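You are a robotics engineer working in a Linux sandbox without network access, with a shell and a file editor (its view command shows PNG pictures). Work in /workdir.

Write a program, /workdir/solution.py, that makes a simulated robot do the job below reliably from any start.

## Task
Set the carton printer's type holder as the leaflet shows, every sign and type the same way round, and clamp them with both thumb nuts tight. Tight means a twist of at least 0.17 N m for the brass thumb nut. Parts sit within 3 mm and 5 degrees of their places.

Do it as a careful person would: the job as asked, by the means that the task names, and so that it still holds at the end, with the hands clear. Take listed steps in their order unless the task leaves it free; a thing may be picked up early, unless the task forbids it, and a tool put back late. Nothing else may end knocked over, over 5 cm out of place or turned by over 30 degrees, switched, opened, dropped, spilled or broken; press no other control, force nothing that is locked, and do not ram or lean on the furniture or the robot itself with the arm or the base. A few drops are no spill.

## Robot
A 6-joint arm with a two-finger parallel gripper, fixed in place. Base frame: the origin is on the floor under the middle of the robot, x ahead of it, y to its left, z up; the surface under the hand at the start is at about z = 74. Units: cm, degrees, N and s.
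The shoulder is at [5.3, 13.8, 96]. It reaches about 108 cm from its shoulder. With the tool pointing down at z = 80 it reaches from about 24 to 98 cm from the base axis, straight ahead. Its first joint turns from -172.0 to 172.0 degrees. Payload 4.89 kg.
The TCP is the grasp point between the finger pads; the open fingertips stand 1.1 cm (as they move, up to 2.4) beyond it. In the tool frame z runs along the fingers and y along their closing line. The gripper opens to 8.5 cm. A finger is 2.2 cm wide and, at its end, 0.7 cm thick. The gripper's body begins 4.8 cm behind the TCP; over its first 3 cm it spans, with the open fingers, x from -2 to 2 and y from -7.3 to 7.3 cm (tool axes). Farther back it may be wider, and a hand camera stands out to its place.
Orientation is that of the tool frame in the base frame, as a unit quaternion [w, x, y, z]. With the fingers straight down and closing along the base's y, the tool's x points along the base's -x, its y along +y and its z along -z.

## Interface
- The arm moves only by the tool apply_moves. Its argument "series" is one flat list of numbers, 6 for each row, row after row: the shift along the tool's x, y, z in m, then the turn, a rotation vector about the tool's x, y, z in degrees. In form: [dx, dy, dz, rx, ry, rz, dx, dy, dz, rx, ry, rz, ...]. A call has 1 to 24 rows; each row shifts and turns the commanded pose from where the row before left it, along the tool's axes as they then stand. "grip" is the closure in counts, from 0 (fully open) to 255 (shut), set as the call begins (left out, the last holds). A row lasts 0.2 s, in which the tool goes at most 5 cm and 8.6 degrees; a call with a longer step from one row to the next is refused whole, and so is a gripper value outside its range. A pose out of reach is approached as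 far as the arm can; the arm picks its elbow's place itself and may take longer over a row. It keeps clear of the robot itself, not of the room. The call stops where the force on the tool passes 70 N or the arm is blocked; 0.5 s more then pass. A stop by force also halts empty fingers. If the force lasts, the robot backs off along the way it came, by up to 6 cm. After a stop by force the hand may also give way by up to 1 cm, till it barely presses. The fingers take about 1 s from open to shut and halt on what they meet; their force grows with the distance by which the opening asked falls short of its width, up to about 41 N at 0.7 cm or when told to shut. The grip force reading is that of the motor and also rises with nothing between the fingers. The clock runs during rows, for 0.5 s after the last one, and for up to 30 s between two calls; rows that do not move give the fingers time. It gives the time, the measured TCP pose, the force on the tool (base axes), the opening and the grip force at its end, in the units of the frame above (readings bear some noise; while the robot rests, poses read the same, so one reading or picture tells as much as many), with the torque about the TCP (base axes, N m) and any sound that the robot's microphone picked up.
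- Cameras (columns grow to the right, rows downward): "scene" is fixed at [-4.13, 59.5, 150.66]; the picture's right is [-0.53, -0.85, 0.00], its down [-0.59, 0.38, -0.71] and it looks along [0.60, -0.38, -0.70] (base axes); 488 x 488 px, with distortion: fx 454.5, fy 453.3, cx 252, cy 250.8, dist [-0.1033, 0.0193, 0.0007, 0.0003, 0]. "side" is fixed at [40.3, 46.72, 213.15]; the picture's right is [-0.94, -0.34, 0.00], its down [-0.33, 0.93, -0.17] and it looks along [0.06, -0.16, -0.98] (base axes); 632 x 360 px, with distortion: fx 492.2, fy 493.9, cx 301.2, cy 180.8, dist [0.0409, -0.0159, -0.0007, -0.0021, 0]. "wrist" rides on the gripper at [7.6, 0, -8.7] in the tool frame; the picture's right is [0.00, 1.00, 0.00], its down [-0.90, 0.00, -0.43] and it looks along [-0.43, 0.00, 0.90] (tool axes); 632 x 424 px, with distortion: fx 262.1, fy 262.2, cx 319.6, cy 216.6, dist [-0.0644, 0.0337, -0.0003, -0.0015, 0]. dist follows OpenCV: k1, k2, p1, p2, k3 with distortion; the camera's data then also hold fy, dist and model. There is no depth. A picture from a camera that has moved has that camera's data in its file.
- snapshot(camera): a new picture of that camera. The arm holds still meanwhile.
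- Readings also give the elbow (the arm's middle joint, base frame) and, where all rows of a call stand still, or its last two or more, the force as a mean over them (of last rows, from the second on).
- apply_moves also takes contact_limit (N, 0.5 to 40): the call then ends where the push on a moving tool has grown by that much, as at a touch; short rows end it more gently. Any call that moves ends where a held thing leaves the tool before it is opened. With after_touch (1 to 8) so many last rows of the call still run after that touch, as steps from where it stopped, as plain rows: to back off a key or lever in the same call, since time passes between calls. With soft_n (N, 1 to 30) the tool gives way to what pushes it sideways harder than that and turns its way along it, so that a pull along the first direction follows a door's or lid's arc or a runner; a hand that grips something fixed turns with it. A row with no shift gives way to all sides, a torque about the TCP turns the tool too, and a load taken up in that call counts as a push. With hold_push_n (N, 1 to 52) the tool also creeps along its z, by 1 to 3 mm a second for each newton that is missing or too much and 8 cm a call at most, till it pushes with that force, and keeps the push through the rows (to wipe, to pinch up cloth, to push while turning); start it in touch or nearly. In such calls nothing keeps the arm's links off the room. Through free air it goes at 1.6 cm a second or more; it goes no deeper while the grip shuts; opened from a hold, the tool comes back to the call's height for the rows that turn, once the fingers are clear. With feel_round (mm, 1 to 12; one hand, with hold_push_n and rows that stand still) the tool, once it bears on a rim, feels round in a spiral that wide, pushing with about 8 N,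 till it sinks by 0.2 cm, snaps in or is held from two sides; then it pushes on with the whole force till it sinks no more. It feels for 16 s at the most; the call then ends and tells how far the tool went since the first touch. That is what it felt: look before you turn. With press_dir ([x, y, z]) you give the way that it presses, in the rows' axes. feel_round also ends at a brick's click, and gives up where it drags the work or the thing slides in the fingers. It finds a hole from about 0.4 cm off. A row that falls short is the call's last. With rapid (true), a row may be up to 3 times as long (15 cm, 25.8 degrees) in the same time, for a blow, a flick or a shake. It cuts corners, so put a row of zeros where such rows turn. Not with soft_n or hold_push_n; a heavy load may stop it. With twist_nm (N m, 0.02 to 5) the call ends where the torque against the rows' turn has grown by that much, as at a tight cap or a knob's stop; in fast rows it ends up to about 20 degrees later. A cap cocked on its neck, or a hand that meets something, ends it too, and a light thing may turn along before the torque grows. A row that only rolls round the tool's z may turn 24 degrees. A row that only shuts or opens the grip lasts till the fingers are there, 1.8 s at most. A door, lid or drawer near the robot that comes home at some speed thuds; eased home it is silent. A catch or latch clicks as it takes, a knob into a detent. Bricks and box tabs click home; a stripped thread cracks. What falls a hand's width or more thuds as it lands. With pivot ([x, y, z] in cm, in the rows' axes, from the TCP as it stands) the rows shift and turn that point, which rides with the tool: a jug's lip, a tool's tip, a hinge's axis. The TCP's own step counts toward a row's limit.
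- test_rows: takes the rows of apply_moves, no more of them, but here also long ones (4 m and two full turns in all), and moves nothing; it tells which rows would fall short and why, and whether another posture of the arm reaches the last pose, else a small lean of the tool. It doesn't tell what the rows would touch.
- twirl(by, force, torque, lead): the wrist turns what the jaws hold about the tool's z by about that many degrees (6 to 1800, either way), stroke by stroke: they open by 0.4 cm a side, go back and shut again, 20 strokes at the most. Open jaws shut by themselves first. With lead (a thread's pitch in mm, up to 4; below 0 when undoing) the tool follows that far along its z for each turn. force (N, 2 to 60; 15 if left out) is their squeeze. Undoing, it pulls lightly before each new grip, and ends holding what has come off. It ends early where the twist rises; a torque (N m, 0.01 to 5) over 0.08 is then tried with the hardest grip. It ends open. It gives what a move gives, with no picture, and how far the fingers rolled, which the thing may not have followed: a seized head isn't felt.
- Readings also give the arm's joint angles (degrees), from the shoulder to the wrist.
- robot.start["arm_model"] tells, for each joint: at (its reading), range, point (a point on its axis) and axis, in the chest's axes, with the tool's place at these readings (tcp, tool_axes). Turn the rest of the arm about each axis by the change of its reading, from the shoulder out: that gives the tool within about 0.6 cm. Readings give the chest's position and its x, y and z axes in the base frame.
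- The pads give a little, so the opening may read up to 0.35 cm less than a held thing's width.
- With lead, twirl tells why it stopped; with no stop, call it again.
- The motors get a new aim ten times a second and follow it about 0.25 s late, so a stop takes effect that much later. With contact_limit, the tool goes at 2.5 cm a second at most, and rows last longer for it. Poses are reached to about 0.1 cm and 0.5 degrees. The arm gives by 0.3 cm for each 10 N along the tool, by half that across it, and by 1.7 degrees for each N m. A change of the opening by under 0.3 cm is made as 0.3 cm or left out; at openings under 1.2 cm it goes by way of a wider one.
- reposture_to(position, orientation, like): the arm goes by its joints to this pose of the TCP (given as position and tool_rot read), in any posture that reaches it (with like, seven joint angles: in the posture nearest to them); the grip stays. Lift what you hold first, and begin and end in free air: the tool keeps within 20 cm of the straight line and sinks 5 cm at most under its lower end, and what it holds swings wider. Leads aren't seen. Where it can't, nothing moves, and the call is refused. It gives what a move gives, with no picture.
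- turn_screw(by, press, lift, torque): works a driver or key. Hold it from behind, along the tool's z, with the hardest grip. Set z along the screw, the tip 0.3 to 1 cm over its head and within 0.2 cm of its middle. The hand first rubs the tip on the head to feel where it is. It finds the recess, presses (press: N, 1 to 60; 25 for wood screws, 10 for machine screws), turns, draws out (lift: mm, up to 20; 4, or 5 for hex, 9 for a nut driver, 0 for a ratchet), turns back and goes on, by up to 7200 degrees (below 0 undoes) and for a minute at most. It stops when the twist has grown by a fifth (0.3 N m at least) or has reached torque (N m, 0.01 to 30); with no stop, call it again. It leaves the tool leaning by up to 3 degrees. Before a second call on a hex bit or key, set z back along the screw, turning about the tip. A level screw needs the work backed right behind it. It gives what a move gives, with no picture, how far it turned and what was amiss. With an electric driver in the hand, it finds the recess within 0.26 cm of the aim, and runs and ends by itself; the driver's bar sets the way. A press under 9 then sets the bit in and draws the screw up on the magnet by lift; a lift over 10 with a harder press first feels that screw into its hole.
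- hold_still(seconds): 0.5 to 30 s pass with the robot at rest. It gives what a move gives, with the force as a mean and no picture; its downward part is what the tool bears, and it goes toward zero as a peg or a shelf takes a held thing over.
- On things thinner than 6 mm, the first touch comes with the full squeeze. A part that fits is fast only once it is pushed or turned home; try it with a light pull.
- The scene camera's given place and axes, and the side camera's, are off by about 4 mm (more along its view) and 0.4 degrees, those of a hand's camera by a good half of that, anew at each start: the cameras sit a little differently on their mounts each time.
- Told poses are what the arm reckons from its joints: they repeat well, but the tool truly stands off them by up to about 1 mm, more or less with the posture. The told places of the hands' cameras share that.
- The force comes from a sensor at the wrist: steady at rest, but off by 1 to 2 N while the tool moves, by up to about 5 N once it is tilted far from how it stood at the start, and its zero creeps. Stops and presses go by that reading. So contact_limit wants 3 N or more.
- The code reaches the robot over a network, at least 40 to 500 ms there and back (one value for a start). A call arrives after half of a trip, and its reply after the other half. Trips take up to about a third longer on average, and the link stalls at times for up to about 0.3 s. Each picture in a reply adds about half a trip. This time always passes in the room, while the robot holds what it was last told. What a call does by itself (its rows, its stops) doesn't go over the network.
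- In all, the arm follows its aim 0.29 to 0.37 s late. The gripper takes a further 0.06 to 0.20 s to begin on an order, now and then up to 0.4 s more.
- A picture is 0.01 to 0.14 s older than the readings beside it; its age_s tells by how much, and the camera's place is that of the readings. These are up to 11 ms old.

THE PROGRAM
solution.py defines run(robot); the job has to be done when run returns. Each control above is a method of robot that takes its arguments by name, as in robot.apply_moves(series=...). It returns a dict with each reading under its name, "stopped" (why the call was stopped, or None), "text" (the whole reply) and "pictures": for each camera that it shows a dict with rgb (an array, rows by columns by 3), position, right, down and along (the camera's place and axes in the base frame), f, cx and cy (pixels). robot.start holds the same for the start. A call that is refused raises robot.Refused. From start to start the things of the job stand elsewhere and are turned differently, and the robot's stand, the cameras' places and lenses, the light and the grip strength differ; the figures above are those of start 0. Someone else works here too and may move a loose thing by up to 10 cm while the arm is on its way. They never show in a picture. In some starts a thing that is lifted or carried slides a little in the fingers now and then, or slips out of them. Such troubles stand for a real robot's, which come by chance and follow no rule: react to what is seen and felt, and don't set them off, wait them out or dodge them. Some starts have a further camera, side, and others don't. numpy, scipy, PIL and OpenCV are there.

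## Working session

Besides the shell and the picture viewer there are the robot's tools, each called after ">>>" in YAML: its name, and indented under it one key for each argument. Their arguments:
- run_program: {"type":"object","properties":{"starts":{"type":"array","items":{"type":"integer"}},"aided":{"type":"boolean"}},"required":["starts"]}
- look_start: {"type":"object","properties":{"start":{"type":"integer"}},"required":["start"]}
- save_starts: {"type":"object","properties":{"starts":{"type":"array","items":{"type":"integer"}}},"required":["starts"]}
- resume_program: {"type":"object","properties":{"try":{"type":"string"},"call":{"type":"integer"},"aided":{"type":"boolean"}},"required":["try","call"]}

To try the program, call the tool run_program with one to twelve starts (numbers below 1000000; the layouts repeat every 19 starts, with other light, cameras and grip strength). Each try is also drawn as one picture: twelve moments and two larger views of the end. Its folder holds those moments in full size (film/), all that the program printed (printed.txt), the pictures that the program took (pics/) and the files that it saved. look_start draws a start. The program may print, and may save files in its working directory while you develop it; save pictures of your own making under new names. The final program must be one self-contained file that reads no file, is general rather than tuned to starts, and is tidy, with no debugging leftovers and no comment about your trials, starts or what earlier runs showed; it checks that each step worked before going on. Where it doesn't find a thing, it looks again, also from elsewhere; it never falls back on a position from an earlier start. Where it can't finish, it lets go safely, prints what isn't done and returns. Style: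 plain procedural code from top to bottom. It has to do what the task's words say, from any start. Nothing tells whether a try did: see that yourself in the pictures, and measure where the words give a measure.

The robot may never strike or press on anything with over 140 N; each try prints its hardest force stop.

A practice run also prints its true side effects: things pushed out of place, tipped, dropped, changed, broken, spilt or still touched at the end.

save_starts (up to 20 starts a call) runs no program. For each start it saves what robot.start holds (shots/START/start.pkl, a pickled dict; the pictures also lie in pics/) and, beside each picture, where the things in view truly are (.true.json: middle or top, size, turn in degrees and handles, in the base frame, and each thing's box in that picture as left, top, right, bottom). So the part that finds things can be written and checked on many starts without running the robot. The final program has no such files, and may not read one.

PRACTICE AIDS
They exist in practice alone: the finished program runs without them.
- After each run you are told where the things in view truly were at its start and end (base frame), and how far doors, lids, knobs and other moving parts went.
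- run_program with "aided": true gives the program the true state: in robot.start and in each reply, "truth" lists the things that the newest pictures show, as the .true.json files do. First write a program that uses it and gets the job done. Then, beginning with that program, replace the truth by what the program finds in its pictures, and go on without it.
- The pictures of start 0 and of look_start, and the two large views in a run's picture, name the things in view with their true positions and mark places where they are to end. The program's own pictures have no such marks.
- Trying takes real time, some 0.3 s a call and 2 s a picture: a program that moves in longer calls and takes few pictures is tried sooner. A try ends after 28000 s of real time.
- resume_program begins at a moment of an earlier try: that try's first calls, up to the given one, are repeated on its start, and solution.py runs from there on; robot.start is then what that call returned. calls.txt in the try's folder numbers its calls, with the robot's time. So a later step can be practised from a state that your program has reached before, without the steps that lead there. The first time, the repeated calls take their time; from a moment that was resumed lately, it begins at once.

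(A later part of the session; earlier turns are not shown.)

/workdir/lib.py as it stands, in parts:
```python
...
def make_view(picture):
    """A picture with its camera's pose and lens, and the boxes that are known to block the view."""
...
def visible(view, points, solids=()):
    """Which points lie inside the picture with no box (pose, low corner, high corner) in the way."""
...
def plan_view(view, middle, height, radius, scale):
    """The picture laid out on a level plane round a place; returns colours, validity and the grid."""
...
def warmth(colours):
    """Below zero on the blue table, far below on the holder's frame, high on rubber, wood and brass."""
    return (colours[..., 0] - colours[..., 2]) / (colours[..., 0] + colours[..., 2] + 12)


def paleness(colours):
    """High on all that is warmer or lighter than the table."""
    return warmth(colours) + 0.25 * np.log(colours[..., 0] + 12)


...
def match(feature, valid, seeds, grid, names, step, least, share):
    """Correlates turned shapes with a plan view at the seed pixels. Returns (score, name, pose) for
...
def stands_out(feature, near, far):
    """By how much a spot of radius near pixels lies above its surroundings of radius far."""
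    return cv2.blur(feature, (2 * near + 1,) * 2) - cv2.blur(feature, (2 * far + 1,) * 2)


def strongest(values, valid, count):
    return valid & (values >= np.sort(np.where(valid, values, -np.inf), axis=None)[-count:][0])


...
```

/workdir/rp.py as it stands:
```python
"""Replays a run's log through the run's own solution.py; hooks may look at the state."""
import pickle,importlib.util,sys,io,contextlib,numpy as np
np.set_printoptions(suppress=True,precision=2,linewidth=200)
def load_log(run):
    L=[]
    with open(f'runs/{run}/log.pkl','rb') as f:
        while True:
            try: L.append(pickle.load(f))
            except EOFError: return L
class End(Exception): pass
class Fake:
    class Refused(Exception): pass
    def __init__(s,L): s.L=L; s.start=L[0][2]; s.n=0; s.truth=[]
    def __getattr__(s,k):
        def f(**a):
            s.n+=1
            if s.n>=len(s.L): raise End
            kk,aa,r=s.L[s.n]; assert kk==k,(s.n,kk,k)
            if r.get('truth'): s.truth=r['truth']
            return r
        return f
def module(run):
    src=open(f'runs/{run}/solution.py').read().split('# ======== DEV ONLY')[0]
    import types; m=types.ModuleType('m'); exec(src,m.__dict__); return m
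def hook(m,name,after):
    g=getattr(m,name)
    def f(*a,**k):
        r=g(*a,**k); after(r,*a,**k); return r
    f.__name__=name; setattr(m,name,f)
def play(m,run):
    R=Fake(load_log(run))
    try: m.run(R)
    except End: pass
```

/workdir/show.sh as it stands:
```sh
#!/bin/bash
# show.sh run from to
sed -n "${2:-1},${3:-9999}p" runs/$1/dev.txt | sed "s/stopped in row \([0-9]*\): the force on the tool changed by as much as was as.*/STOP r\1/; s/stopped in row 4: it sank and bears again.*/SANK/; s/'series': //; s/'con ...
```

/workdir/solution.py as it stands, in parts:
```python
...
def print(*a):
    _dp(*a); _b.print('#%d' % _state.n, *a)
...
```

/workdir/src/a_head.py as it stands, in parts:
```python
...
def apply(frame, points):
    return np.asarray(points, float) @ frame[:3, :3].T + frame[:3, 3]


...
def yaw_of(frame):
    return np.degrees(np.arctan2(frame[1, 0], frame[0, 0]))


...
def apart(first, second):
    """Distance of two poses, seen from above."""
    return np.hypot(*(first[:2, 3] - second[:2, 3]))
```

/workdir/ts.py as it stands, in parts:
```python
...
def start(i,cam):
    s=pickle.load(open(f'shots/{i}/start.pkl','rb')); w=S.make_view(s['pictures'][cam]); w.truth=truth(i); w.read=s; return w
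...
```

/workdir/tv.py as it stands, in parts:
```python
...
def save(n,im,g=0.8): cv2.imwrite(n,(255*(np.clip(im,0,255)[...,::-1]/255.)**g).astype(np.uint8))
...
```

```bash
cd /workdir; cat > at.sh <<'E'
#!/bin/bash
# at.sh run call lines width
n=$(grep -n "  #$2 " runs/$1/dev.txt | head -1 | cut -d: -f1); ./show.sh $1 $n $((n+$3)) ${4:-170}
E
chmod +x at.sh; ./at.sh 016_start9 165 22; echo ...; ./at.sh 016_start9 226 20; sed -n '169p;232p' runs/016_start9/calls.txt | cut -c1-300; python - <<'E'
import rp
L=rp.load_log('016_start9')
for n in (169,232): print(L[n][2]['text'][:900]); print({k:v for k,v in L[n][2].items() if k not in('text','pictures','truth')}, L[n][2]['pictures'].keys(), len(L[n][1]['series'])//6)
E
ls runs/016_start9/pics | head -5
```

```text
   #165 292s {2} -> [87.43 18.97 81.76] h-169.1 gap 5.20 F[0.1, 0.5, 0.7]  
   #166 295s {10, cl: 6} -> [87.44 18.97 77.58] h-169.1 gap 5.20 F[-0.1, 0.1, 0.8]  
   #167 297s {1, 'grip': 255} -> [87.44 18.97 77.6 ] h-169.1 gap 3.60 F[0.0, 0.0, 1.0]  
   #168 snap
 measure_load [-0.02 -0.01  3.6 ] y-180.0 l0.0 q0.98 true [([87.5, 19.0, 75.5], 11.0, 0)]
   #169 299s {3} -> [87.49 18.98 82.91] h-169.1 gap 0.08 F[0.0, -0.2, 0.0] stopped in row 3: the held thing left the tool; the commanded pose is  
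4 slipped out of the fingers
   #170 300s {2} -> [87.48 18.99 86.01] h-169.1 gap 0.00 F[-0.2, 0.2, 0.0]  
   #171 302s {6} -> [89.94 15.87 91.1 ] h-137.1 gap 0.00 F[-0.3, -0.1, -1.1]  
   #172 snap
   #173 304s {5} -> [86.11 28.82 91.16] h-137.1 gap 0.00 F[0.0, 0.0, -0.3]  
   #174 snap
 relocate 4 [86.37 17.27 74.  ] y16.8 l0.0 true [([86.4, 17.3, 75.5], 17.0, 0)]
   #175 306s {1, 'grip': 99} -> [86.12 28.8  91.15] h-137.1 gap 5.20 F[-0.1, -0.1, -0.5]  
   #176 308s {5} -> [86.37 17.27 84.08] h-163.2 gap 5.20 F[-0.3, 0.4, 0.2]  
   #177 snap
 take_stock 4 [86.35 17.28 74.  ] y17.2 l0.0
 approach 4 turn 180 tilt 0 open 5.2 score 0.60 [86.35 17.28 74.  ] y17.2 l0.0 true [([86.4, 17.3, 75.5], 17.0, 0)]
   #178 310s {2} -> [86.37 17.27 81.74] h-163.2 gap 5.20 F[-0.1, 0.1, 0.6]  
   #179 313s {10, cl: 6} -> [86.33 17.24 77.5 ] h-163.1 gap 5.20 F[-0.2, 0.0, 0.8]  
   #180 314s {1, 'grip': 255} -> [86.33 17.24 77.52] h-162.9 gap 3.60 F[-0.2, 0.0, 1.1]  
   #181 snap
 measure_load [ 0.01 -0.01  3.52] y180.0 l0.0 q0.98 true [([86.4, 17.3, 75.5], 17.0, 0)]
...
   #226 snap
 take_stock bar [41.6  34.04 74.  ] y139.1 l0.0; other nut [41.66 21.96 74.  ] y0.0 l0.0
 approach bar turn 180 tilt 0 open 2.2 score 0.60 [41.6  34.04 74.  ] y139.1 l0.0 true [([41.6, 34.1, 74.9], -41.0, 0)]
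   #227 393s {2} -> [43.06 32.76 81.7 ] h-40.9 gap 2.20 F[-0.1, 0.2, 0.8]  
   #228 396s {10, cl: 6} -> [43.09 32.77 77.33] h-40.9 gap 2.20 F[0.2, -0.2, 0.6]  
   #229 397s {1, 'grip': 255} -> [43.09 32.77 77.32] h-40.9 gap 0.60 F[0.2, -0.3, 0.6]  
   #230 snap
 measure_load [-1.94  0.    3.32] y-179.9 l0.0 q1.00 true [([41.6, 34.1, 75.0], -41.0, 0)]
   #231 399s {3} -> [43.08 32.79 82.61] h-40.9 gap 0.60 F[-0.2, -0.3, -1.8]  
   #232 401s {6} -> [61.38 37.17 82.7 ] h-46.7 gap 0.00 F[-0.2, -0.8, 0.5] stopped in row 6: the held thing left the tool; the commanded pose is  
bar slipped out of the fingers
   #233 402s {2} -> [61.35 37.19 85.99] h-46.7 gap 0.00 F[-0.2, 0.0, -0.2]  
   #234 406s {13} -> [64.69 42.9  90.06] h-136.7 gap 0.00 F[-0.3, -0.2, -0.6]  
   #235 snap
 in_pocket umbrella True [0.05 0.04 0.  ] y0.3 l0.0 q1.00 true [([59.1, 44.9, 76.6], -47.0, 0)]
 in_pocket glass True [-0.05 -0.02  0.  ] y0.2 l0.0 q1.00 true [([62.7, 41.0, 76.6], -47.0, 0)]
 in_pocket arrows True [-0.07  0.    0.  ] y0.3 l0.0 q1.00 true [([66.4, 37.1, 76.6], -47.0, 0)]
 in_pocket 2 False [-0.02 -0.02  0.  ] y0.3 l0.0 q0.33 true [([53.5, 41.0, 76.6], -47.0, 0)]
 in_pocket F False [-0.01  0.06  0.  ] y0.9 l0.0 q0.09 true [([55.6, 38.7, 76.6], -47.0, 0)]
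 in_pocket 7 False [-0.04  0.05  0.  ] y-0.2 l0.0 q0.07 true [([57.8, 36.4, 76.6], -47.0, 0)]
 in_pocket 4 False [-0.03 -0.02  0.  ] y-0.7 l0.0 q0.18 true [([59.9, 34.0, 76.6], -46.0, 0)]
169 298.6 s apply_moves
232 400.9 s apply_moves
clock: 298.6
position: [87.49, 18.98, 82.91]
tool_rot: [0.003, -0.095, 0.995, -0.001]
wrist_force: [0.0, -0.2, 0.0]
ft_torque: [0.02, -0.01, -0.02]
finger_gap: 0.08
finger_force: 1.4
joint angles: [3.9, 56.2, 0.0, 52.4, 109.0, 90.2, -6.9]
elbow: [41.19, 3.09, 119.6]
joints allow a turn about the tool's z of: [180.0, -160.0]
chest position: [0.01, -0.0, 96.01]
chest axes: [[1.0, 0.0, 0.0], [0.0, 1.0, 0.0], [0.0, 0.0, 1.0]]
stopped in row 3: the held thing left the tool; the commanded pose is now the measured one
{'stopped': 'stopped in row 3: the held thing left the tool; the commanded pose is now the measured one', 'clock': 298.6, 'position': [87.49, 18.98, 82.91], 'tool_rot': [0.003, -0.095, 0.995, -0.001], 'wrist_force': [0.0, -0.2, 0.0], 'ft_torque': [0.02, -0.01, -0.02], 'finger_gap': 0.08, 'finger_force': 1.4, 'joint angles': [3.9, 56.2, 0.0, 52.4, 109.0, 90.2, -6.9], 'elbow': [41.19, 3.09, 119.6], "joints allow a turn about the tool's z of": [180.0, -160.0], 'chest position': [0.01, -0.0, 96.01], 'chest axes': [[1.0, 0.0, 0.0], [0.0, 1.0, 0.0], [0.0, 0.0, 1.0]], 'stopped in row 3': 'the held thing left the tool; the commanded pose is now the measured one'} dict_keys([]) 3
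clock: 400.9
position: [61.38, 37.17, 82.7]
tool_rot: [-0.001, 0.918, -0.396, 0.002]
wrist_force: [-0.2, -0.8, 0.5]
ft_torque: [0.1, -0.04, 0.0]
finger_gap: 0.0
finger_force: 33.8
joint angles: [22.3, 34.8, 0.0, 93.0, 128.0, 90.1, -111.0]
elbow: [28.21, 9.9, 130.91]
joints allow a turn about the tool's z of: [280.0, -60.0]
chest position: [0.01, -0.0, 96.01]
chest axes: [[1.0, 0.0, 0.0], [0.0, 1.0, 0.0], [0.0, 0.0, 1.0]]
stopped in row 6: the held thing left the tool; the commanded pose is now the measured one
{'stopped': 'stopped in row 6: the held thing left the tool; the commanded pose is now the measured one', 'clock': 400.9, 'position': [61.38, 37.17, 82.7], 'tool_rot': [-0.001, 0.918, -0.396, 0.002], 'wrist_force': [-0.2, -0.8, 0.5], 'ft_torque': [0.1, -0.04, 0.0], 'finger_gap': 0.0, 'finger_force': 33.8, 'joint angles': [22.3, 34.8, 0.0, 93.0, 128.0, 90.1, -111.0], 'elbow': [28.21, 9.9, 130.91], "joints allow a turn about the tool's z of": [280.0, -60.0], 'chest position': [0.01, -0.0, 96.01], 'chest axes': [[1.0, 0.0, 0.0], [0.0, 1.0, 0.0], [0.0, 0.0, 1.0]], 'stopped in row 6': 'the held thing left the tool; the commanded pose is now the measured one'} dict_keys([]) 6
000_scene.json
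000_scene.png
000_side.json
000_side.png
000_wrist.json
```

```bash
cd /workdir; python - <<'E'
import rp,numpy as np
from tv import save
L=rp.load_log('016_start9')
ims=[L[n][2]['pictures']['wrist']['rgb'] for n in (235,237,239,172)]
save('a0.png',np.vstack([np.hstack(ims[:2]),np.hstack(ims[2:])]),0.8)
print([t for t in L[235][2]['truth'] if t['name'] in('clamp bar','type holder')])
E
```

```text
[{'name': 'type holder', 'centre': [60.4, 38.8, 76.0], 'size': [27.0, 13.6, 3.9], 'yaw': -47.0, 'tilt': 0, 'foot_top_z': [74.0, 77.9]}, {'name': 'clamp bar', 'centre': [57.1, 37.8, 79.0], 'size': [25.6, 2.6, 1.9], 'yaw': -46.0, 'tilt': 0, 'foot_top_z': [78.1, 80.0]}]
```

View /workdir/a0.png

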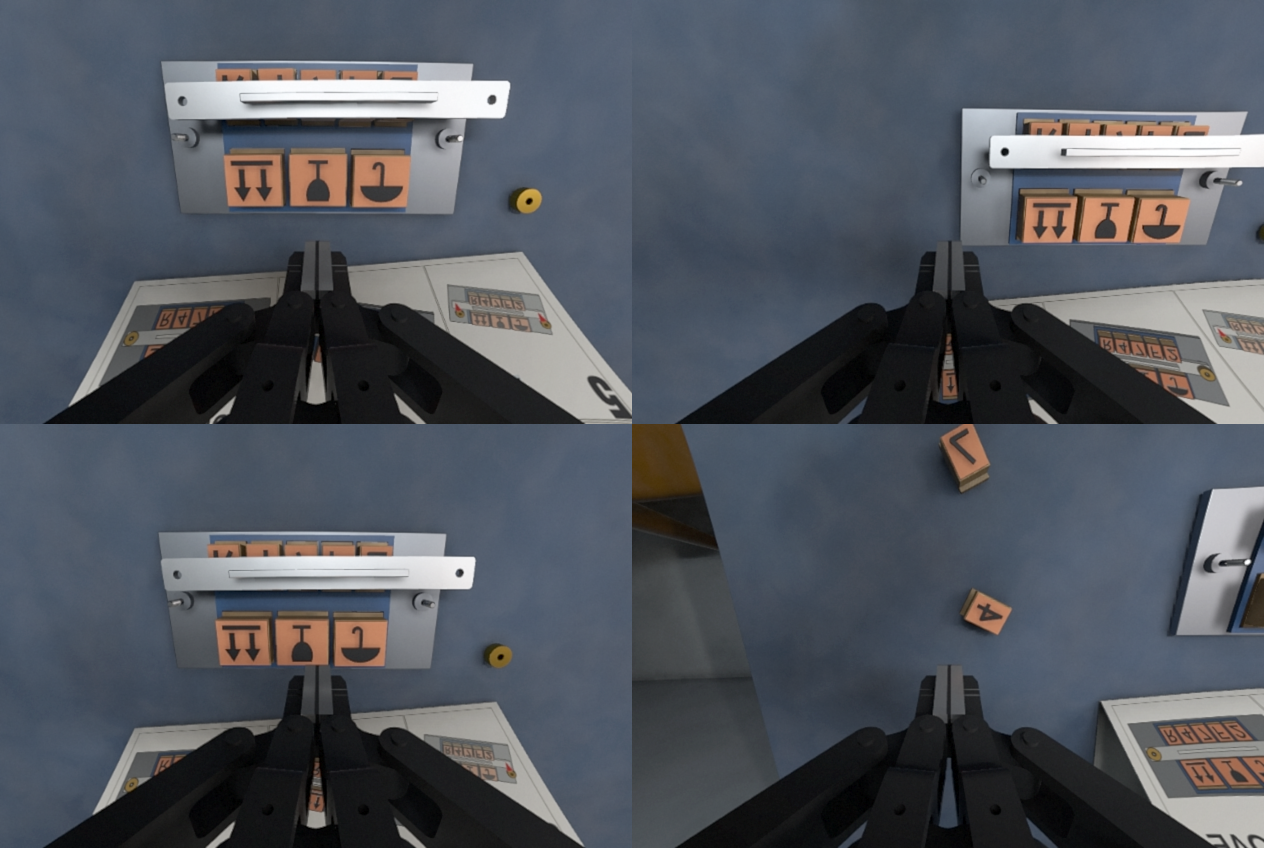

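```bash
cd /workdir; export OMP_NUM_THREADS=1; cat > t12.py <<'E'
import rp,numpy as np,lib as S,ts,time
L=rp.load_log('016_start9')
def feat(c,k): return S.paleness(c)-k*np.maximum(S.warmth(c)-0.08,0)
def go(v,mid,r,base,k):
    c,valid,grid=S.plan_view(v,mid,base+0.8,r,2.5); f=feat(c,k)
    ridge=S.strongest(S.stands_out(f,2,6),valid,2500)
    return S.match(f,valid,ridge,grid,['bar'],2,0.4,0.5)[:3]
for n in (235,237,239,241):
    v=S.make_view(L[n][2]['pictures']['wrist'])
    for base in (74,75.5,78.1):
        for k in (2.2,3):
            print(n,base,k,[(round(float(s),2),f[:2,3].round(1),round(S.yaw_of(f))) for s,_,f in go(v,(60,38),18,base,k)])
for k in (0,2.2,3):
  out=[]
  for i in range(0,38):
    v=ts.start(i,'wrist'); T=ts.tp(v,'clamp bar')
    if not S.visible(v,S.apply(T,[(-12,0,0),(12,0,0)])).all(): continue
    r=go(v,T[:2,3],18,74,k); good=[s for s,_,f in r if S.apart(f,T)<1.2]; bad=[s for s,_,f in r if S.apart(f,T)>6]
    out.append('%.2f/%.2f'%(max(good+[0]),max(bad+[0])))
  print(k,*out)
E
python t12.py
```

```text
235 74 2.2 [(0.64, array([54.4, 39.2]), 134), (0.59, array([58. , 35.6]), 134), (0.53, array([56.4, 37.6]), 134)]
235 74 3 [(0.66, array([54.4, 39.2]), 134), (0.62, array([58. , 35.6]), 134), (0.56, array([52.8, 41.2]), 134)]
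235 75.5 2.2 [(0.7, array([55.2, 38.8]), 134), (0.65, array([57.6, 36.4]), 134), (0.57, array([78. , 40.4]), 136)]
235 75.5 3 [(0.73, array([55.2, 38.8]), 134), (0.68, array([57.6, 36.4]), 134), (0.6, array([53.6, 40.8]), 134)]
235 78.1 2.2 [(0.77, array([56.8, 37.6]), 134), (0.69, array([77.6, 39.2]), 138), (0.64, array([55.2, 39.6]), 134)]
235 78.1 3 [(0.77, array([56.8, 37.6]), 134), (0.7, array([77.6, 39.2]), 138), (0.68, array([55.2, 39.6]), 134)]
237 74 2.2 [(0.74, array([51.2, 44. ]), 132), (0.73, array([49.2, 46. ]), 134), (0.72, array([55.2, 39.6]), 134)]
237 74 3 [(0.73, array([51.2, 44. ]), 134), (0.73, array([55.2, 39.6]), 134), (0.72, array([49.2, 46. ]), 134)]
237 75.5 2.2 [(0.79, array([56.8, 38. ]), 134), (0.79, array([51.6, 43.2]), 134), (0.77, array([54.4, 40.4]), 134)]
237 75.5 3 [(0.8, array([56.8, 38. ]), 134), (0.78, array([54.4, 40.4]), 134), (0.77, array([51.6, 43.2]), 134)]
237 78.1 2.2 [(0.84, array([52.4, 42.4]), 134), (0.82, array([54.4, 40.4]), 134), (0.81, array([56.8, 38. ]), 134)]
237 78.1 3 [(0.85, array([52.4, 42.4]), 134), (0.85, array([54.4, 40.4]), 134), (0.84, array([56.8, 38. ]), 134)]
239 74 2.2 [(0.67, array([55.2, 39.6]), 132), (0.61, array([56.8, 37.6]), 132), (0.59, array([58.8, 35.6]), 134)]
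239 74 3 [(0.69, array([55.2, 39.6]), 132), (0.64, array([58.8, 35.6]), 134), (0.61, array([56.8, 37.6]), 134)]
239 75.5 2.2 [(0.7, array([56. , 38.8]), 134), (0.64, array([58. , 36.4]), 134), (0.62, array([54. , 40.8]), 134)]
239 75.5 3 [(0.73, array([55.6, 39.2]), 134), (0.67, array([58. , 36.4]), 134), (0.65, array([53.6, 41.2]), 134)]
239 78.1 2.2 [(0.73, array([56.8, 37.6]), 134), (0.67, array([55.2, 39.6]), 134), (0.61, array([53.2, 41.6]), 134)]
239 78.1 3 [(0.77, array([56.8, 38. ]), 134), (0.71, array([54.8, 40. ]), 134), (0.65, array([58.4, 36. ]), 134)]
241 74 2.2 [(0.7, array([64.8, 53.6]), 138), (0.67, array([62.4, 56. ]), 138), (0.66, array([69.2, 49.6]), 138)]
241 74 3 [(0.7, array([64.8, 53.6]), 138), (0.67, array([62.4, 56. ]), 138), (0.67, array([53.2, 39.6]), 134)]
241 75.5 2.2 [(0.71, array([65.2, 52.8]), 138), (0.7, array([61.6, 56. ]), 138), (0.69, array([54.4, 39.2]), 134)]
241 75.5 3 [(0.71, array([54.4, 39.2]), 134), (0.71, array([65.2, 52.8]), 138), (0.7, array([61.6, 56. ]), 138)]
241 78.1 2.2 [(0.8, array([56.8, 37.6]), 134), (0.73, array([63.6, 52.8]), 138), (0.72, array([61.2, 55.2]), 138)]
241 78.1 3 [(0.79, array([56.8, 37.6]), 134), (0.73, array([63.6, 52.8]), 138), (0.72, array([61.2, 55.2]), 138)]
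0 0.95/0.87 0.95/0.00 0.00/0.85 0.94/0.00 0.87/0.68 0.91/0.00 0.95/0.00 0.94/0.00 0.92/0.00 0.89/0.71 0.71/0.68 0.92/0.00 0.96/0.00 0.94/0.00 0.96/0.79 0.92/0.84 0.79/0.00 0.94/0.00 0.95/0.00 0.70/0.69 0.90/0.89 0.96/0.90 0.93/0.84 0.00/0.72 0.00/0.68 0.94/0.00 0.65/0.65 0.93/0.71 0.97/0.00 0.00/0.66
2.2 0.95/0.87 0.95/0.00 0.00/0.85 0.94/0.00 0.87/0.68 0.91/0.00 0.95/0.00 0.94/0.00 0.92/0.00 0.89/0.71 0.71/0.68 0.92/0.00 0.96/0.00 0.94/0.00 0.96/0.79 0.92/0.84 0.79/0.00 0.94/0.00 0.95/0.00 0.70/0.69 0.90/0.89 0.96/0.90 0.93/0.84 0.00/0.72 0.00/0.68 0.94/0.00 0.65/0.65 0.93/0.00 0.97/0.00 0.00/0.66
3 0.95/0.87 0.95/0.00 0.00/0.85 0.94/0.00 0.87/0.68 0.91/0.00 0.95/0.00 0.94/0.00 0.92/0.00 0.89/0.71 0.71/0.68 0.92/0.00 0.96/0.00 0.94/0.00 0.96/0.79 0.92/0.84 0.79/0.00 0.94/0.00 0.95/0.00 0.70/0.69 0.90/0.89 0.96/0.90 0.93/0.84 0.00/0.72 0.00/0.68 0.94/0.00 0.65/0.65 0.93/0.00 0.97/0.00 0.00/0.66
```

```bash
cd /workdir && cat build.sh && wc -l src/* && cat src/a_head.py src/b_shapes.py
```

```text
#!/bin/bash
# build.sh [final | extra dev files]
cd /workdir
cat src/[a-h]_*.py > lib.py
cp lib.py solution.py
if [ "$1" != final ]; then cat src/z_dev.py "$@" >> solution.py; fi
python -c "import solution" 
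  106 src/a_head.py
  161 src/b_shapes.py
  110 src/c_vision.py
  126 src/d_spot.py
  126 src/e_arm.py
  175 src/f_look.py
  172 src/g_handle.py
  153 src/h_job.py
    2 src/x_notwirl.py
   58 src/z_dev.py
 1189 total
"""Sets the carton printer's type holder: three blocks, five types, the clamp bar and two thumb nuts.

Units are cm, degrees and N. A pose is a 4 x 4 matrix whose origin lies in the middle of the thing's
underside; the y axis of the holder and of a piece points to the top of the sign.
"""
from functools import lru_cache
from itertools import product
from types import SimpleNamespace

import cv2
import numpy as np
from scipy.ndimage import gaussian_filter1d, map_coordinates
from scipy.optimize import least_squares
from scipy.spatial.transform import Rotation

TABLE = 74.0

# The pockets in the holder's frame, as the leaflet fills them. The T is a spare and stays where it is.
BLOCKS = {"umbrella": (-5.4, 3.2), "glass": (0.0, 3.2), "arrows": (5.4, 3.2)}
TYPES = {"2": (-6.4, -3.6), "F": (-3.2, -3.6), "7": (0.0, -3.6), "4": (3.2, -3.6), "R": (6.4, -3.6)}
POCKETS = {**BLOCKS, **TYPES}
PIECES = [*POCKETS, "T"]
NUTS = ["one nut", "other nut"]
PARTS = [*POCKETS, "bar", *NUTS]
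PLATE = (13.5, 6.8)  # half the sides of the holder
STUDS = [(-11.6, -0.4), (11.6, -0.4)]

# Heights over the holder's underside.
POCKET_FLOOR, FRAME_TOP, BAR_SEAT, STUD_TOP = 1.1, 1.5, 1.9, 3.9
# Heights over a part's own underside.
PIECE_TOP, BAR_FLAT, BAR_TOP, NUT_TOP = 3.0, 0.8, 1.9, 1.4
NUT_RADIUS = 1.23

HEADROOM = 1.2        # what hand and load keep over all that they pass
HOVER = TABLE + 10.0  # height of the TCP for a close look
TWIST = 0.32          # N m for the nuts, well over the 0.17 that count as tight
TILTS = (0, 15, -15, 30, -30)
TRIES = 10

# The wrist camera's axes (right, down, along) and place in the tool frame, as drawn.
CAMERA_AXES = np.array([[0.0, -0.9034, -0.4288], [1.0, 0.0, 0.0], [0.0, -0.4288, 0.9034]])
CAMERA_PLACE = np.array([7.6, 0.0, -8.7])

# Colour mixes that are high inside an outline and low outside it.
BLUE, WARM, ORANGE, DARK, PALE, BRASS = range(6)
MIXES = np.array([[-1, 0, 1], [1, 0, -1], [1.5, -1.5, 0], [-1, 0, 0], [1.6, 0, -1], [0.7, 0.3, -1.1]])


class Setback(Exception):
    """An attempt has failed; the step can be tried again."""


class Unfinished(Exception):
    """A step cannot be done."""


# ---------------------------------------------------------------- poses

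def pose(position, yaw=0.0):
    frame = np.eye(4)
    frame[:3, :3] = Rotation.from_euler("z", yaw, degrees=True).as_matrix()
    frame[:3, 3] = position
    return frame


def nudge(change):
    """The pose of a shift and a rotation vector, six numbers in all."""
    frame = pose(change[:3])
    frame[:3, :3] = Rotation.from_rotvec(change[3:6], degrees=True).as_matrix()
    return frame


def apply(frame, points):
    return np.asarray(points, float) @ frame[:3, :3].T + frame[:3, 3]


def local(frame, points):
    return (np.asarray(points, float) - frame[:3, 3]) @ frame[:3, :3]


def yaw_of(frame):
    return np.degrees(np.arctan2(frame[1, 0], frame[0, 0]))


def lean_of(frame):
    return np.degrees(np.arccos(min(1.0, abs(frame[2, 2]))))


def raised(frame):
    """Whether a thing lies on something other than the table."""
    return frame[2, 3] > TABLE + 0.3


def at_height(frame, height):
    return pose((0, 0, height - frame[2, 3])) @ frame


def wrap(angle, period=360.0):
    return (angle + period / 2) % period - period / 2


def apart(first, second):
    """Distance of two poses, seen from above."""
    return np.hypot(*(first[:2, 3] - second[:2, 3]))


# ---------------------------------------------------------------- shapes

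def arc(x, y, wide, high, start, end, count=14):
    angles = np.radians(np.linspace(start, end, count))
    return list(zip(x + wide * np.cos(angles), y + high * np.sin(angles)))


def oblong(x, y, half_x, half_y):
    return [(x - half_x, y - half_y), (x + half_x, y - half_y), (x + half_x, y + half_y), (x - half_x, y + half_y)]


def strokes(*lines, width=0.33):
    """Polygons that draw lines with flat ends and round joints."""
    polygons = []
    for line in lines:
        line = np.array(line, float)
        for a, b in zip(line, line[1:]):
            side = np.array([a[1] - b[1], b[0] - a[0]]) * width / 2 / np.linalg.norm(b - a)
            polygons.append([a + side, b + side, b - side, a - side])
        polygons += [arc(*joint, width / 2, width / 2, 0, 360) for joint in line[1:-1]]
    return polygons


def arrow(x):
    return [oblong(x, -0.25, 0.21, 0.77), [(x - 0.66, 0.5), (x + 0.66, 0.5), (x, 1.7)]]


# The signs as they stand on the pieces, mirrored for printing.
SIGNS = {
    "umbrella": [arc(0, 0.3, 1.78, 1.37, 0, 180)] + strokes([(0, 0.4)] + arc(0.35, -1.2, 0.35, 0.35, 180, 360)),
    "glass": [[(-0.97, 1.67)] + arc(0, 0.85, 0.97, 1.0, 180, 360) + [(0.97, 1.67)], oblong(0, -1.55, 0.8, 0.16)]
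    + strokes([(0, 0), (0, -1.5)]),
    "arrows": arrow(-0.9) + arrow(0.9) + [oblong(0, -1.5, 1.7, 0.2)],
    "2": strokes(arc(0, 0.5, 0.62, 0.62, 0, 220) + [(0.63, -1.08), (-0.8, -1.08)]),
    "F": strokes([(-0.85, 1.07), (0.6, 1.07), (0.6, -1.25)], [(-0.45, 0.08), (0.6, 0.08)]),
    "7": strokes([(0.77, 1.07), (-0.7, 1.07), (0.27, -1.13)]),
    "4": strokes([(-0.3, 1.27), (-0.3, -1.25)], [(-0.25, 1.1), (0.7, -0.38), (-0.85, -0.38)]),
    "R": strokes([(0.57, -1.25), (0.57, 1.08)] + arc(-0.1, 0.54, 0.53, 0.54, 90, 270) + [(0.57, 0.0)],
                 [(-0.1, 0.0), (-0.67, -1.17)]),
    "T": strokes([(-0.85, 1.08), (0.85, 1.08)], [(0, 1.08), (0, -1.25)]),
}


def half_body(name):
    """Half the sides of a piece's body; its foot stands out by 0.4 along y."""
    return (2.4, 2.2) if name in BLOCKS else (1.4, 1.8)


def paint(layers, radius, scale, yaw=0.0):
    """A square picture of (polygon, value) layers; x runs along the columns and y along the rows."""
    half = int(radius * scale)
    canvas = np.zeros((4 * (2 * half + 1),) * 2, np.float32)
    turn = pose((0, 0, 0), yaw)[:2, :2]
    for polygon, value in layers:
        corners = (np.array(polygon) @ turn.T * scale + half + 0.5) * 4 - 0.5
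        cv2.fillPoly(canvas, [np.round(corners * 16).astype(np.int32)], value, shift=4)
    return cv2.resize(canvas, (2 * half + 1,) * 2, interpolation=cv2.INTER_AREA)


def rim(polygon, near, far, mix, spacing, hollow=False, margin=0.2):
    """Edge points round an upright prism, as rows of x, y, normal, height where that side faces the
    camera, height where it faces away (nan: not to be seen) and colour mix."""
    rows = []
    corners = np.array(polygon, float)
    for a, b in zip(corners, np.roll(corners, -1, axis=0)):
        length = np.linalg.norm(b - a)
        if length > 2 * margin:
            along = (b - a) / length
            normal = np.array([along[1], -along[0]]) * (-1 if hollow else 1)
            count = max(1, round((length - 2 * margin) / spacing))
            for step in margin + (np.arange(count) + 0.5) / count * (length - 2 * margin):
                rows.append([*(a + along * step), *normal, near, far, mix])
    return np.array(rows)


@lru_cache(None)
def piece_edges(name):
    scale = 50
    ink = paint([(polygon, 1.0) for polygon in SIGNS[name]], 2.2, scale)
    slope_y, slope_x = np.gradient(cv2.GaussianBlur(ink, None, 2.5))
    slope = np.hypot(slope_x, slope_y)
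    rows = []
    for contour in cv2.findContours((ink > 0.5).astype(np.uint8), cv2.RETR_LIST, cv2.CHAIN_APPROX_NONE)[0]:
        for u, v in contour[::8, 0]:
            if slope[v, u] > 0.9 * slope.max():
                normal = -np.array([slope_x[v, u], slope_y[v, u]]) / slope[v, u]
                rows.append([*(np.array([u, v]) - len(ink) // 2 + 0.3 * normal) / scale, *normal, 2.83, PIECE_TOP, DARK])
    x, y = half_body(name)
    return np.vstack([rows, rim(oblong(0, 0, x - 0.09, y - 0.09), 2.78, 2.79, ORANGE, 0.2),
                      rim(oblong(0, 0, x, y + 0.4), 0.05, np.nan, WARM, 0.2)])


def pocket_outlines():
    return [oblong(*POCKETS[name], half_body(name)[0] + 0.08, half_body(name)[1] + 0.48) for name in POCKETS]


@lru_cache(None)
def holder_edges():
    return np.vstack([rim(oblong(0, 0, 8.4, 6.4), FRAME_TOP, FRAME_TOP, BLUE, 0.35)]
                     + [rim(pocket, FRAME_TOP, FRAME_TOP, BLUE, 0.4, True, 0.5) for pocket in pocket_outlines()])


def ring(x, radius, near, far, mix, count):
    return np.array([[x + radius * c, radius * s, c, s, near, far, mix] for c, s in arc(0, 0, 1, 1, 0, 360, count + 1)[1:]])


@lru_cache(None)
def bar_edges():
    return np.vstack([rim(oblong(0, 0, 12.8, 1.3), BAR_FLAT, BAR_FLAT, PALE, 0.5, margin=0.4)]
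                     + [ring(x, 0.35, BAR_FLAT, BAR_FLAT, DARK, 20) for x, _ in STUDS])


@lru_cache(None)
def nut_edges():
    return ring(0, NUT_RADIUS, 0.4, NUT_TOP, BRASS, 48)


def boxes_of(name, frame):
    """The room that a thing takes, as boxes of pose, low corner and high corner."""
    if name == "leaflet":
        return [(frame @ nudge((0, 0, 0, -26, 0, 0)), (-23.5, -0.5, -10), (23.5, 15, 31))]
    if name == "holder":
        blocks = [(0, 0, *PLATE, POCKET_FLOOR), (0, 0, 8.4, 6.4, FRAME_TOP)] + [(*stud, 0.6, 0.6, STUD_TOP) for stud in STUDS]
    elif name == "bar":
        blocks = [(0, 0, 12.8, 1.3, BAR_FLAT), (0, 0, 7.0, 0.3, BAR_TOP)]
    elif name in NUTS:
        blocks = [(0, 0, 1.15, 1.15, NUT_TOP)]
    else:
        x, y = half_body(name)
        blocks = [(0, 0, x, y, PIECE_TOP), (0, 0, x, y + 0.4, 0.8)]
    return [(frame, (x - half_x, y - half_y, 0), (x + half_x, y + half_y, top)) for x, y, half_x, half_y, top in blocks]


def fingertips(gap):
    """How far the fingertips stand beyond the TCP."""
    return np.interp(gap, [2.2, 3.6, 4.8, 5.5, 6.5, 7.5, 8.5], [2.38, 2.28, 2.09, 1.98, 1.73, 1.42, 1.05])


def hand_boxes(tool, gap):
    """Pads, their backs, knuckles, palm and, last of all, the camera."""
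    tip, half = fingertips(gap), gap / 2
    side = [(1.1, half, half + 0.7, tip - 3.8, tip), (0.8, half, half + 1.35, tip - 4.3, tip - 0.6),
            (1.9, half, min(half + 4.5, 7.3), -8.0, tip - 4.2)]
    boxes = [(tool, (-x, min(sign * a, sign * b), back), (x, max(sign * a, sign * b), front))
             for x, a, b, back, front in side for sign in (-1, 1)]
    return boxes + [(tool, (-3.8, -4, -16), (3.8, 4, -5.6)), (tool, (4, -3.5, -13), (10.5, 3.5, -7))]


def undersides(boxes):
    """Points spread over the lower faces of level boxes."""
    unit = np.stack(np.meshgrid(np.linspace(0, 1, 6), np.linspace(0, 1, 4), [0.0]), -1).reshape(-1, 3)
    return np.vstack([apply(frame, low + (unit + (0, 0, frame[2, 2] < 0)) * np.subtract(high, low))
                      for frame, low, high in boxes])


def clearance(points, boxes):
    """The least distance from the points to the boxes, below zero inside one."""
    gaps = [np.maximum(low - local(frame, points), local(frame, points) - high).max(1).min() for frame, low, high in boxes]
    return min(gaps, default=99.0)
```

```bash
cd /workdir && cat src/c_vision.py src/d_spot.py
```

```text
# ---------------------------------------------------------------- pictures

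def make_view(picture):
    """A picture with its camera's pose and lens, and the boxes that are known to block the view."""
    axes = np.column_stack([picture[key] for key in ("right", "down", "along")])
    frame = pose(picture["position"])
    frame[:3, :3] = Rotation.from_matrix(axes).as_matrix()
    return SimpleNamespace(
        rgb=np.asarray(picture["rgb"], np.float32), frame=frame, solids=[],
        focal=np.array([picture["f"], picture.get("fy", picture["f"])]),
        centre=np.array([picture["cx"], picture["cy"]]), lens=picture.get("dist", [0.0] * 5))


def project(view, points, frame=None):
    seen = local(view.frame if frame is None else frame, points)
    depth = np.maximum(seen[..., 2], 0.1)
    x, y = np.clip(seen[..., 0] / depth, -2, 2), np.clip(seen[..., 1] / depth, -2, 2)
    k1, k2, p1, p2, k3 = view.lens
    square = x * x + y * y
    capped = np.minimum(square, 2.5)
    gain = 1 + capped * (k1 + capped * (k2 + capped * k3))
    bent = np.stack([x * gain + 2 * p1 * x * y + p2 * (square + 2 * x * x),
                     y * gain + p1 * (square + 2 * y * y) + 2 * p2 * x * y], -1)
    return bent * view.focal + view.centre


def visible(view, points, solids=()):
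    """Which points lie inside the picture with no box (pose, low corner, high corner) in the way."""
    pixels = project(view, points)
    free = (pixels > 4).all(-1) & (pixels < np.array(view.rgb.shape[1::-1]) - 5).all(-1)
    for frame, low, high in [*view.solids, *solids]:
        eye = local(frame, view.frame[:3, 3])
        rays = local(frame, points) - eye + 1e-9
        first, second = (low - eye) / rays, (high - eye) / rays
        enter, leave = np.minimum(first, second).max(-1), np.maximum(first, second).min(-1)
        free &= (enter > leave) | (enter > 1) | (leave < 0)
    return free


def plan_view(view, middle, height, radius, scale):
    """The picture laid out on a level plane round a place; returns colours, validity and the grid."""
    steps = np.arange(-int(radius * scale), int(radius * scale) + 1) / scale
    grid = np.stack(np.broadcast_arrays(middle[0] + steps[None], middle[1] + steps[:, None], height), -1)
    pixels = project(view, grid).astype(np.float32)
    shrink = view.focal[0] / (view.frame[2, 3] - height) / scale
    source = cv2.GaussianBlur(view.rgb, None, max(0.3, 0.35 * shrink))
    colours = cv2.remap(source, pixels[..., 0], pixels[..., 1], cv2.INTER_LINEAR, borderMode=cv2.BORDER_REPLICATE)
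    return colours, visible(view, grid), grid


def find_edges(view, edges, frame, reach, solids=()):
    """Looks across each visible edge point of a model, up to reach pixels, for the step in its colour mix."""
    normals = np.column_stack([edges[:, 2:4], np.zeros(len(edges))])
    facing = ((local(frame, view.frame[:3, 3])[:2] - edges[:, :2]) * edges[:, 2:4]).sum(1) > 0
    points = np.column_stack([edges[:, :2], np.where(facing, edges[:, 4], edges[:, 5])])
    keep = np.isfinite(points[:, 2])
    keep[keep] = visible(view, apply(frame, points[keep]), solids)
    points, normals, mixes = points[keep], normals[keep], edges[keep, 6].astype(int)
    pixels = project(view, apply(frame, points))
    along = project(view, apply(frame, points + 0.05 * np.cross(normals, [0, 0, 1]))) - pixels
    along /= np.linalg.norm(along, axis=1, keepdims=True) + 1e-9
    across = along[:, ::-1] * [-1, 1]
    across *= np.sign(((project(view, apply(frame, points + 0.05 * normals)) - pixels) * across).sum(1))[:, None]
    steps = np.arange(-reach - 1.5, reach + 1.6, 0.25)
    spots = (pixels[:, None, None] + steps[:, None, None] * across[:, None, None]
             + np.array([-1.0, 0.0, 1.0])[:, None] * along[:, None, None])
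    colours = np.stack([map_coordinates(view.rgb[..., band], [spots[..., 1], spots[..., 0]], order=1, mode="nearest")
                        for band in range(3)], -1).mean(2)
    profiles = (colours * MIXES[mixes][:, None]).sum(-1)
    fall = -4 * gaussian_filter1d(profiles, 2.8, axis=1, order=1, mode="nearest")
    peak = 6 + fall[:, 6:-6].argmax(1)
    before, top, after = (fall[np.arange(len(peak)), peak + shift] for shift in (-1, 0, 1))
    good = (top >= before) & (top >= after) & (top > 0.8 + 0.02 * colours.mean((1, 2)))
    offset = steps[peak] + 0.125 * (before - after) / np.minimum(before - 2 * top + after, -1e-6)
    return SimpleNamespace(points=points[good], pixels=(pixels + offset[:, None] * across)[good],
                           across=across[good], mixes=mixes[good], tried=mixes)


def misses(view, found, frame, camera=None):
    """How far, in pixels, the model's edge points lie outside the edges found."""
    return ((project(view, apply(frame, found.points), camera) - found.pixels) * found.across).sum(1)


def fit(view, edges, frame, play, reaches=(5, 3, 2), solids=()):
    """Moves a model till its edges lie on those of the picture. play gives, for each of the six
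    freedoms in the model's axes, how far it may be off. Returns the pose and the share of edges that agree,
    of the dark ones if the model has any."""
    play = np.array(play, float)
    free = np.flatnonzero(play)
    values = np.zeros(len(free) + len(MIXES))

    def moved(values):
        change = np.zeros(6)
        change[free] = values[:len(free)] * play[free]
        return frame @ nudge(change)

    def errors(values):
        bloom = 0.3 * values[len(free):]
        return np.concatenate([(misses(view, found, moved(values)) + bloom[found.mixes]) / 0.4, values])

    for reach in reaches:
        found = find_edges(view, edges, moved(values), reach, solids)
        if len(found.points) < 8:
            return frame, 0.0
        values = least_squares(errors, values, loss="cauchy", f_scale=1.5, max_nfev=25).x
    telling = DARK if DARK in edges[:, 6] else edges[0, 6]
    agree = found.mixes[np.abs(errors(values)[:len(found.points)]) < 2.2]
    return moved(values), np.sum(agree == telling) / max(np.sum(found.tried == telling), 12)


# ---------------------------------------------------------------- spotting things

def warmth(colours):
    """Below zero on the blue table, far below on the holder's frame, high on rubber, wood and brass."""
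    return (colours[..., 0] - colours[..., 2]) / (colours[..., 0] + colours[..., 2] + 12)


def paleness(colours):
    """High on all that is warmer or lighter than the table."""
    return warmth(colours) + 0.25 * np.log(colours[..., 0] + 12)


def orangeness(colours):
    return np.clip((colours[..., 0] - colours[..., 1]) / (colours[..., 1] + 60), 0.0, 0.3)


def shape_of(name):
    """How a thing looks from above: (polygon, value) layers, of which the first is the whole patch."""
    if name in PIECES:
        x, y = half_body(name)
        return [(oblong(0, 0, x - 0.2, y - 0.2), 1.0)] + [(polygon, 0.0) for polygon in SIGNS[name]]
    return {
        "block": [(oblong(0, 0, 3.0, 2.8), 0.0), (oblong(0, 0, 2.3, 2.1), 1.0), (oblong(0, 0, 1.2, 1.5), 0.6)],
        "type": [(oblong(0, 0, 2.0, 2.4), 0.0), (oblong(0, 0, 1.3, 1.7), 1.0), (oblong(0, 0, 0.6, 1.1), 0.7)],
        "holder": [(oblong(0, 0, 15, 8.3), 0.0), (oblong(0, 0, *PLATE), 0.4), (oblong(0, 0, 8.4, 6.4), -1.0)]
        + [(pocket, 0.4) for pocket in pocket_outlines()],
        "bar": [(oblong(0, 0, 14, 2.3), 0.0), (oblong(0, 0, 12.8, 1.35), 1.0)],
        "nut": [(arc(0, 0, radius, radius, 0, 360), value) for radius, value in ((2.3, 0.0), (1.35, 1.0), (0.3, 0.5))],
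        "leaflet": [(oblong(0, 0, 24, 2.5), 0.0), (oblong(0, 1.25, 21, 1.25), 1.0)],
    }[name]


@lru_cache(None)
def patterns(names, step, scale):
    """The named shapes at every turn: their labels, and their pixel values and masks as matrices."""
    radius = max(np.linalg.norm(shape_of(name)[0][0], axis=1).max() for name in names)
    labels = [(name, yaw) for name in names for yaw in range(0, 360, step)]
    values = np.array([paint(shape_of(name), radius, scale, yaw).ravel() for name, yaw in labels])
    masks = np.array([paint([(shape_of(name)[0][0], 1.0)], radius, scale, yaw).ravel() > 0.9 for name, yaw in labels])
    return labels, values * masks, masks.astype(np.float32)


def match(feature, valid, seeds, grid, names, step, least, share):
    """Correlates turned shapes with a plan view at the seed pixels. Returns (score, name, pose) for
    scores over least, best first and no two on one spot; share is how much of a shape has to be in view."""
    labels, values, masks = patterns(tuple(names), step, round(1 / (grid[0, 1, 0] - grid[0, 0, 0]), 2))
    side = round(np.sqrt(values.shape[1]))
    windows, holes = (np.lib.stride_tricks.sliding_window_view(np.pad(layer.astype(np.float32), side // 2), (side, side))
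                      for layer in ((feature - feature.mean()) * valid, valid))
    spots, hits = np.argwhere(seeds & valid), []
    for first in range(0, len(spots), 400):
        rows, columns = spots[first:first + 400].T
        patch, seen = (layer[rows, columns].reshape(len(rows), -1) for layer in (windows, holes))
        count = seen @ masks.T + 1e-3
        total, wanted = patch @ masks.T, seen @ values.T
        spread = (patch ** 2 @ masks.T - total ** 2 / count) * (seen @ (values ** 2).T - wanted ** 2 / count)
        scores = (patch @ values.T - total * wanted / count) / np.sqrt(np.maximum(spread, 1e-3))
        scores *= count > share * masks.sum(1)
        hits += zip(scores.max(1), scores.argmax(1), grid[rows, columns])
    found = []
    for score, index, place in sorted(hits, key=lambda hit: -hit[0]):
        if score > least and all(np.hypot(*(place - other[:3, 3])[:2]) > 2.3 for _, _, other in found):
            found.append((score, labels[index][0], pose((*place[:2], TABLE), labels[index][1])))
    return found


def stands_out(feature, near, far):
    """By how much a spot of radius near pixels lies above its surroundings of radius far."""
    return cv2.blur(feature, (2 * near + 1,) * 2) - cv2.blur(feature, (2 * far + 1,) * 2)


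def strongest(values, valid, count):
    return valid & (values >= np.sort(np.where(valid, values, -np.inf), axis=None)[-count:][0])


def spot_holder(view, middle, radius):
    colours, valid, grid = plan_view(view, middle, TABLE + FRAME_TOP, radius, 2.0)
    feature = warmth(colours)
    near_frame = strongest(-stands_out(feature, 1, 7), valid, 1500)
    return [frame for _, _, frame in match(feature, valid, near_frame, grid, ["holder"], 3, 0.55, 0.5)]


def spot_leaflet(view, holder):
    """Sightings of the leaflet's lower edge, behind the holder; y points to its back."""
    colours, valid, grid = plan_view(view, apply(holder, (0, 16, 0)), TABLE, 45, 1.5)
    place = local(holder, grid)
    seeds = (np.abs(place[..., 0]) < 22) & (np.abs(place[..., 1] - 18) < 12)
    return [frame for _, _, frame in match(paleness(colours), valid, seeds, grid, ["leaflet"], 2, 0.8, 0.7)
            if abs(wrap(yaw_of(frame) - yaw_of(holder))) < 50]


def spot_pieces(view, middle, radius, base):
    """The pieces that stand at about the height base, by name."""
    colours, valid, grid = plan_view(view, middle, base + PIECE_TOP - 0.15, radius, 4.0)
    feature = orangeness(colours)
    seeds = cv2.blur((feature > 0.07).astype(np.float32), (11, 11)) > 0.45
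    found = []
    for _, _, rough in match(feature, valid, seeds, grid, ["block", "type"], 10, 0.6, 0.8):
        colours, seen, close = plan_view(view, rough[:2, 3], base + PIECE_TOP - 0.08, 3.6, 10.0)
        near = np.linalg.norm(close[..., :2] - rough[:2, 3], axis=-1) < 0.55
        for score, name, frame in match(np.log(colours[..., 0] + 30), seen, near, close, PIECES, 4, 0.66, 0.9)[:1]:
            frame, share = fit(view, piece_edges(name), at_height(frame, base), (0.3, 0.3, 0, 0, 0, 4), (3, 2))
            if share > 0.6:
                found.append((score * share, name, frame))
    return {name: frame for _, name, frame in sorted(found, key=lambda sighting: sighting[0])}


def spot_bar(view, middle, radius, base):
    colours, valid, grid = plan_view(view, middle, base + BAR_FLAT, radius, 2.5)
    feature = paleness(colours)
    ridge = strongest(stands_out(feature, 2, 6), valid, 2500)
    for _, _, frame in match(feature, valid, ridge, grid, ["bar"], 2, 0.75, 0.5)[:3]:
        frame, share = fit(view, bar_edges(), at_height(frame, base), (0.4, 0.4, 0, 0, 0, 2), (6, 3, 2))
        if share > 0.4:
            return {"bar": frame}
    return {}


def spot_nuts(view, middle, radius, base):
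    colours, valid, grid = plan_view(view, middle, base + 1.0, radius, 6.0)
    feature = paleness(colours)
    fits = [fit(view, nut_edges(), at_height(frame, base), (0.3, 0.3, 0, 0, 0, 0), (4, 2))
            for _, _, frame in match(feature, valid, stands_out(feature, 5, 13) > 0.15, grid, ["nut"], 360, 0.78, 0.85)]
    return [frame for frame, share in fits if share > 0.5]
```

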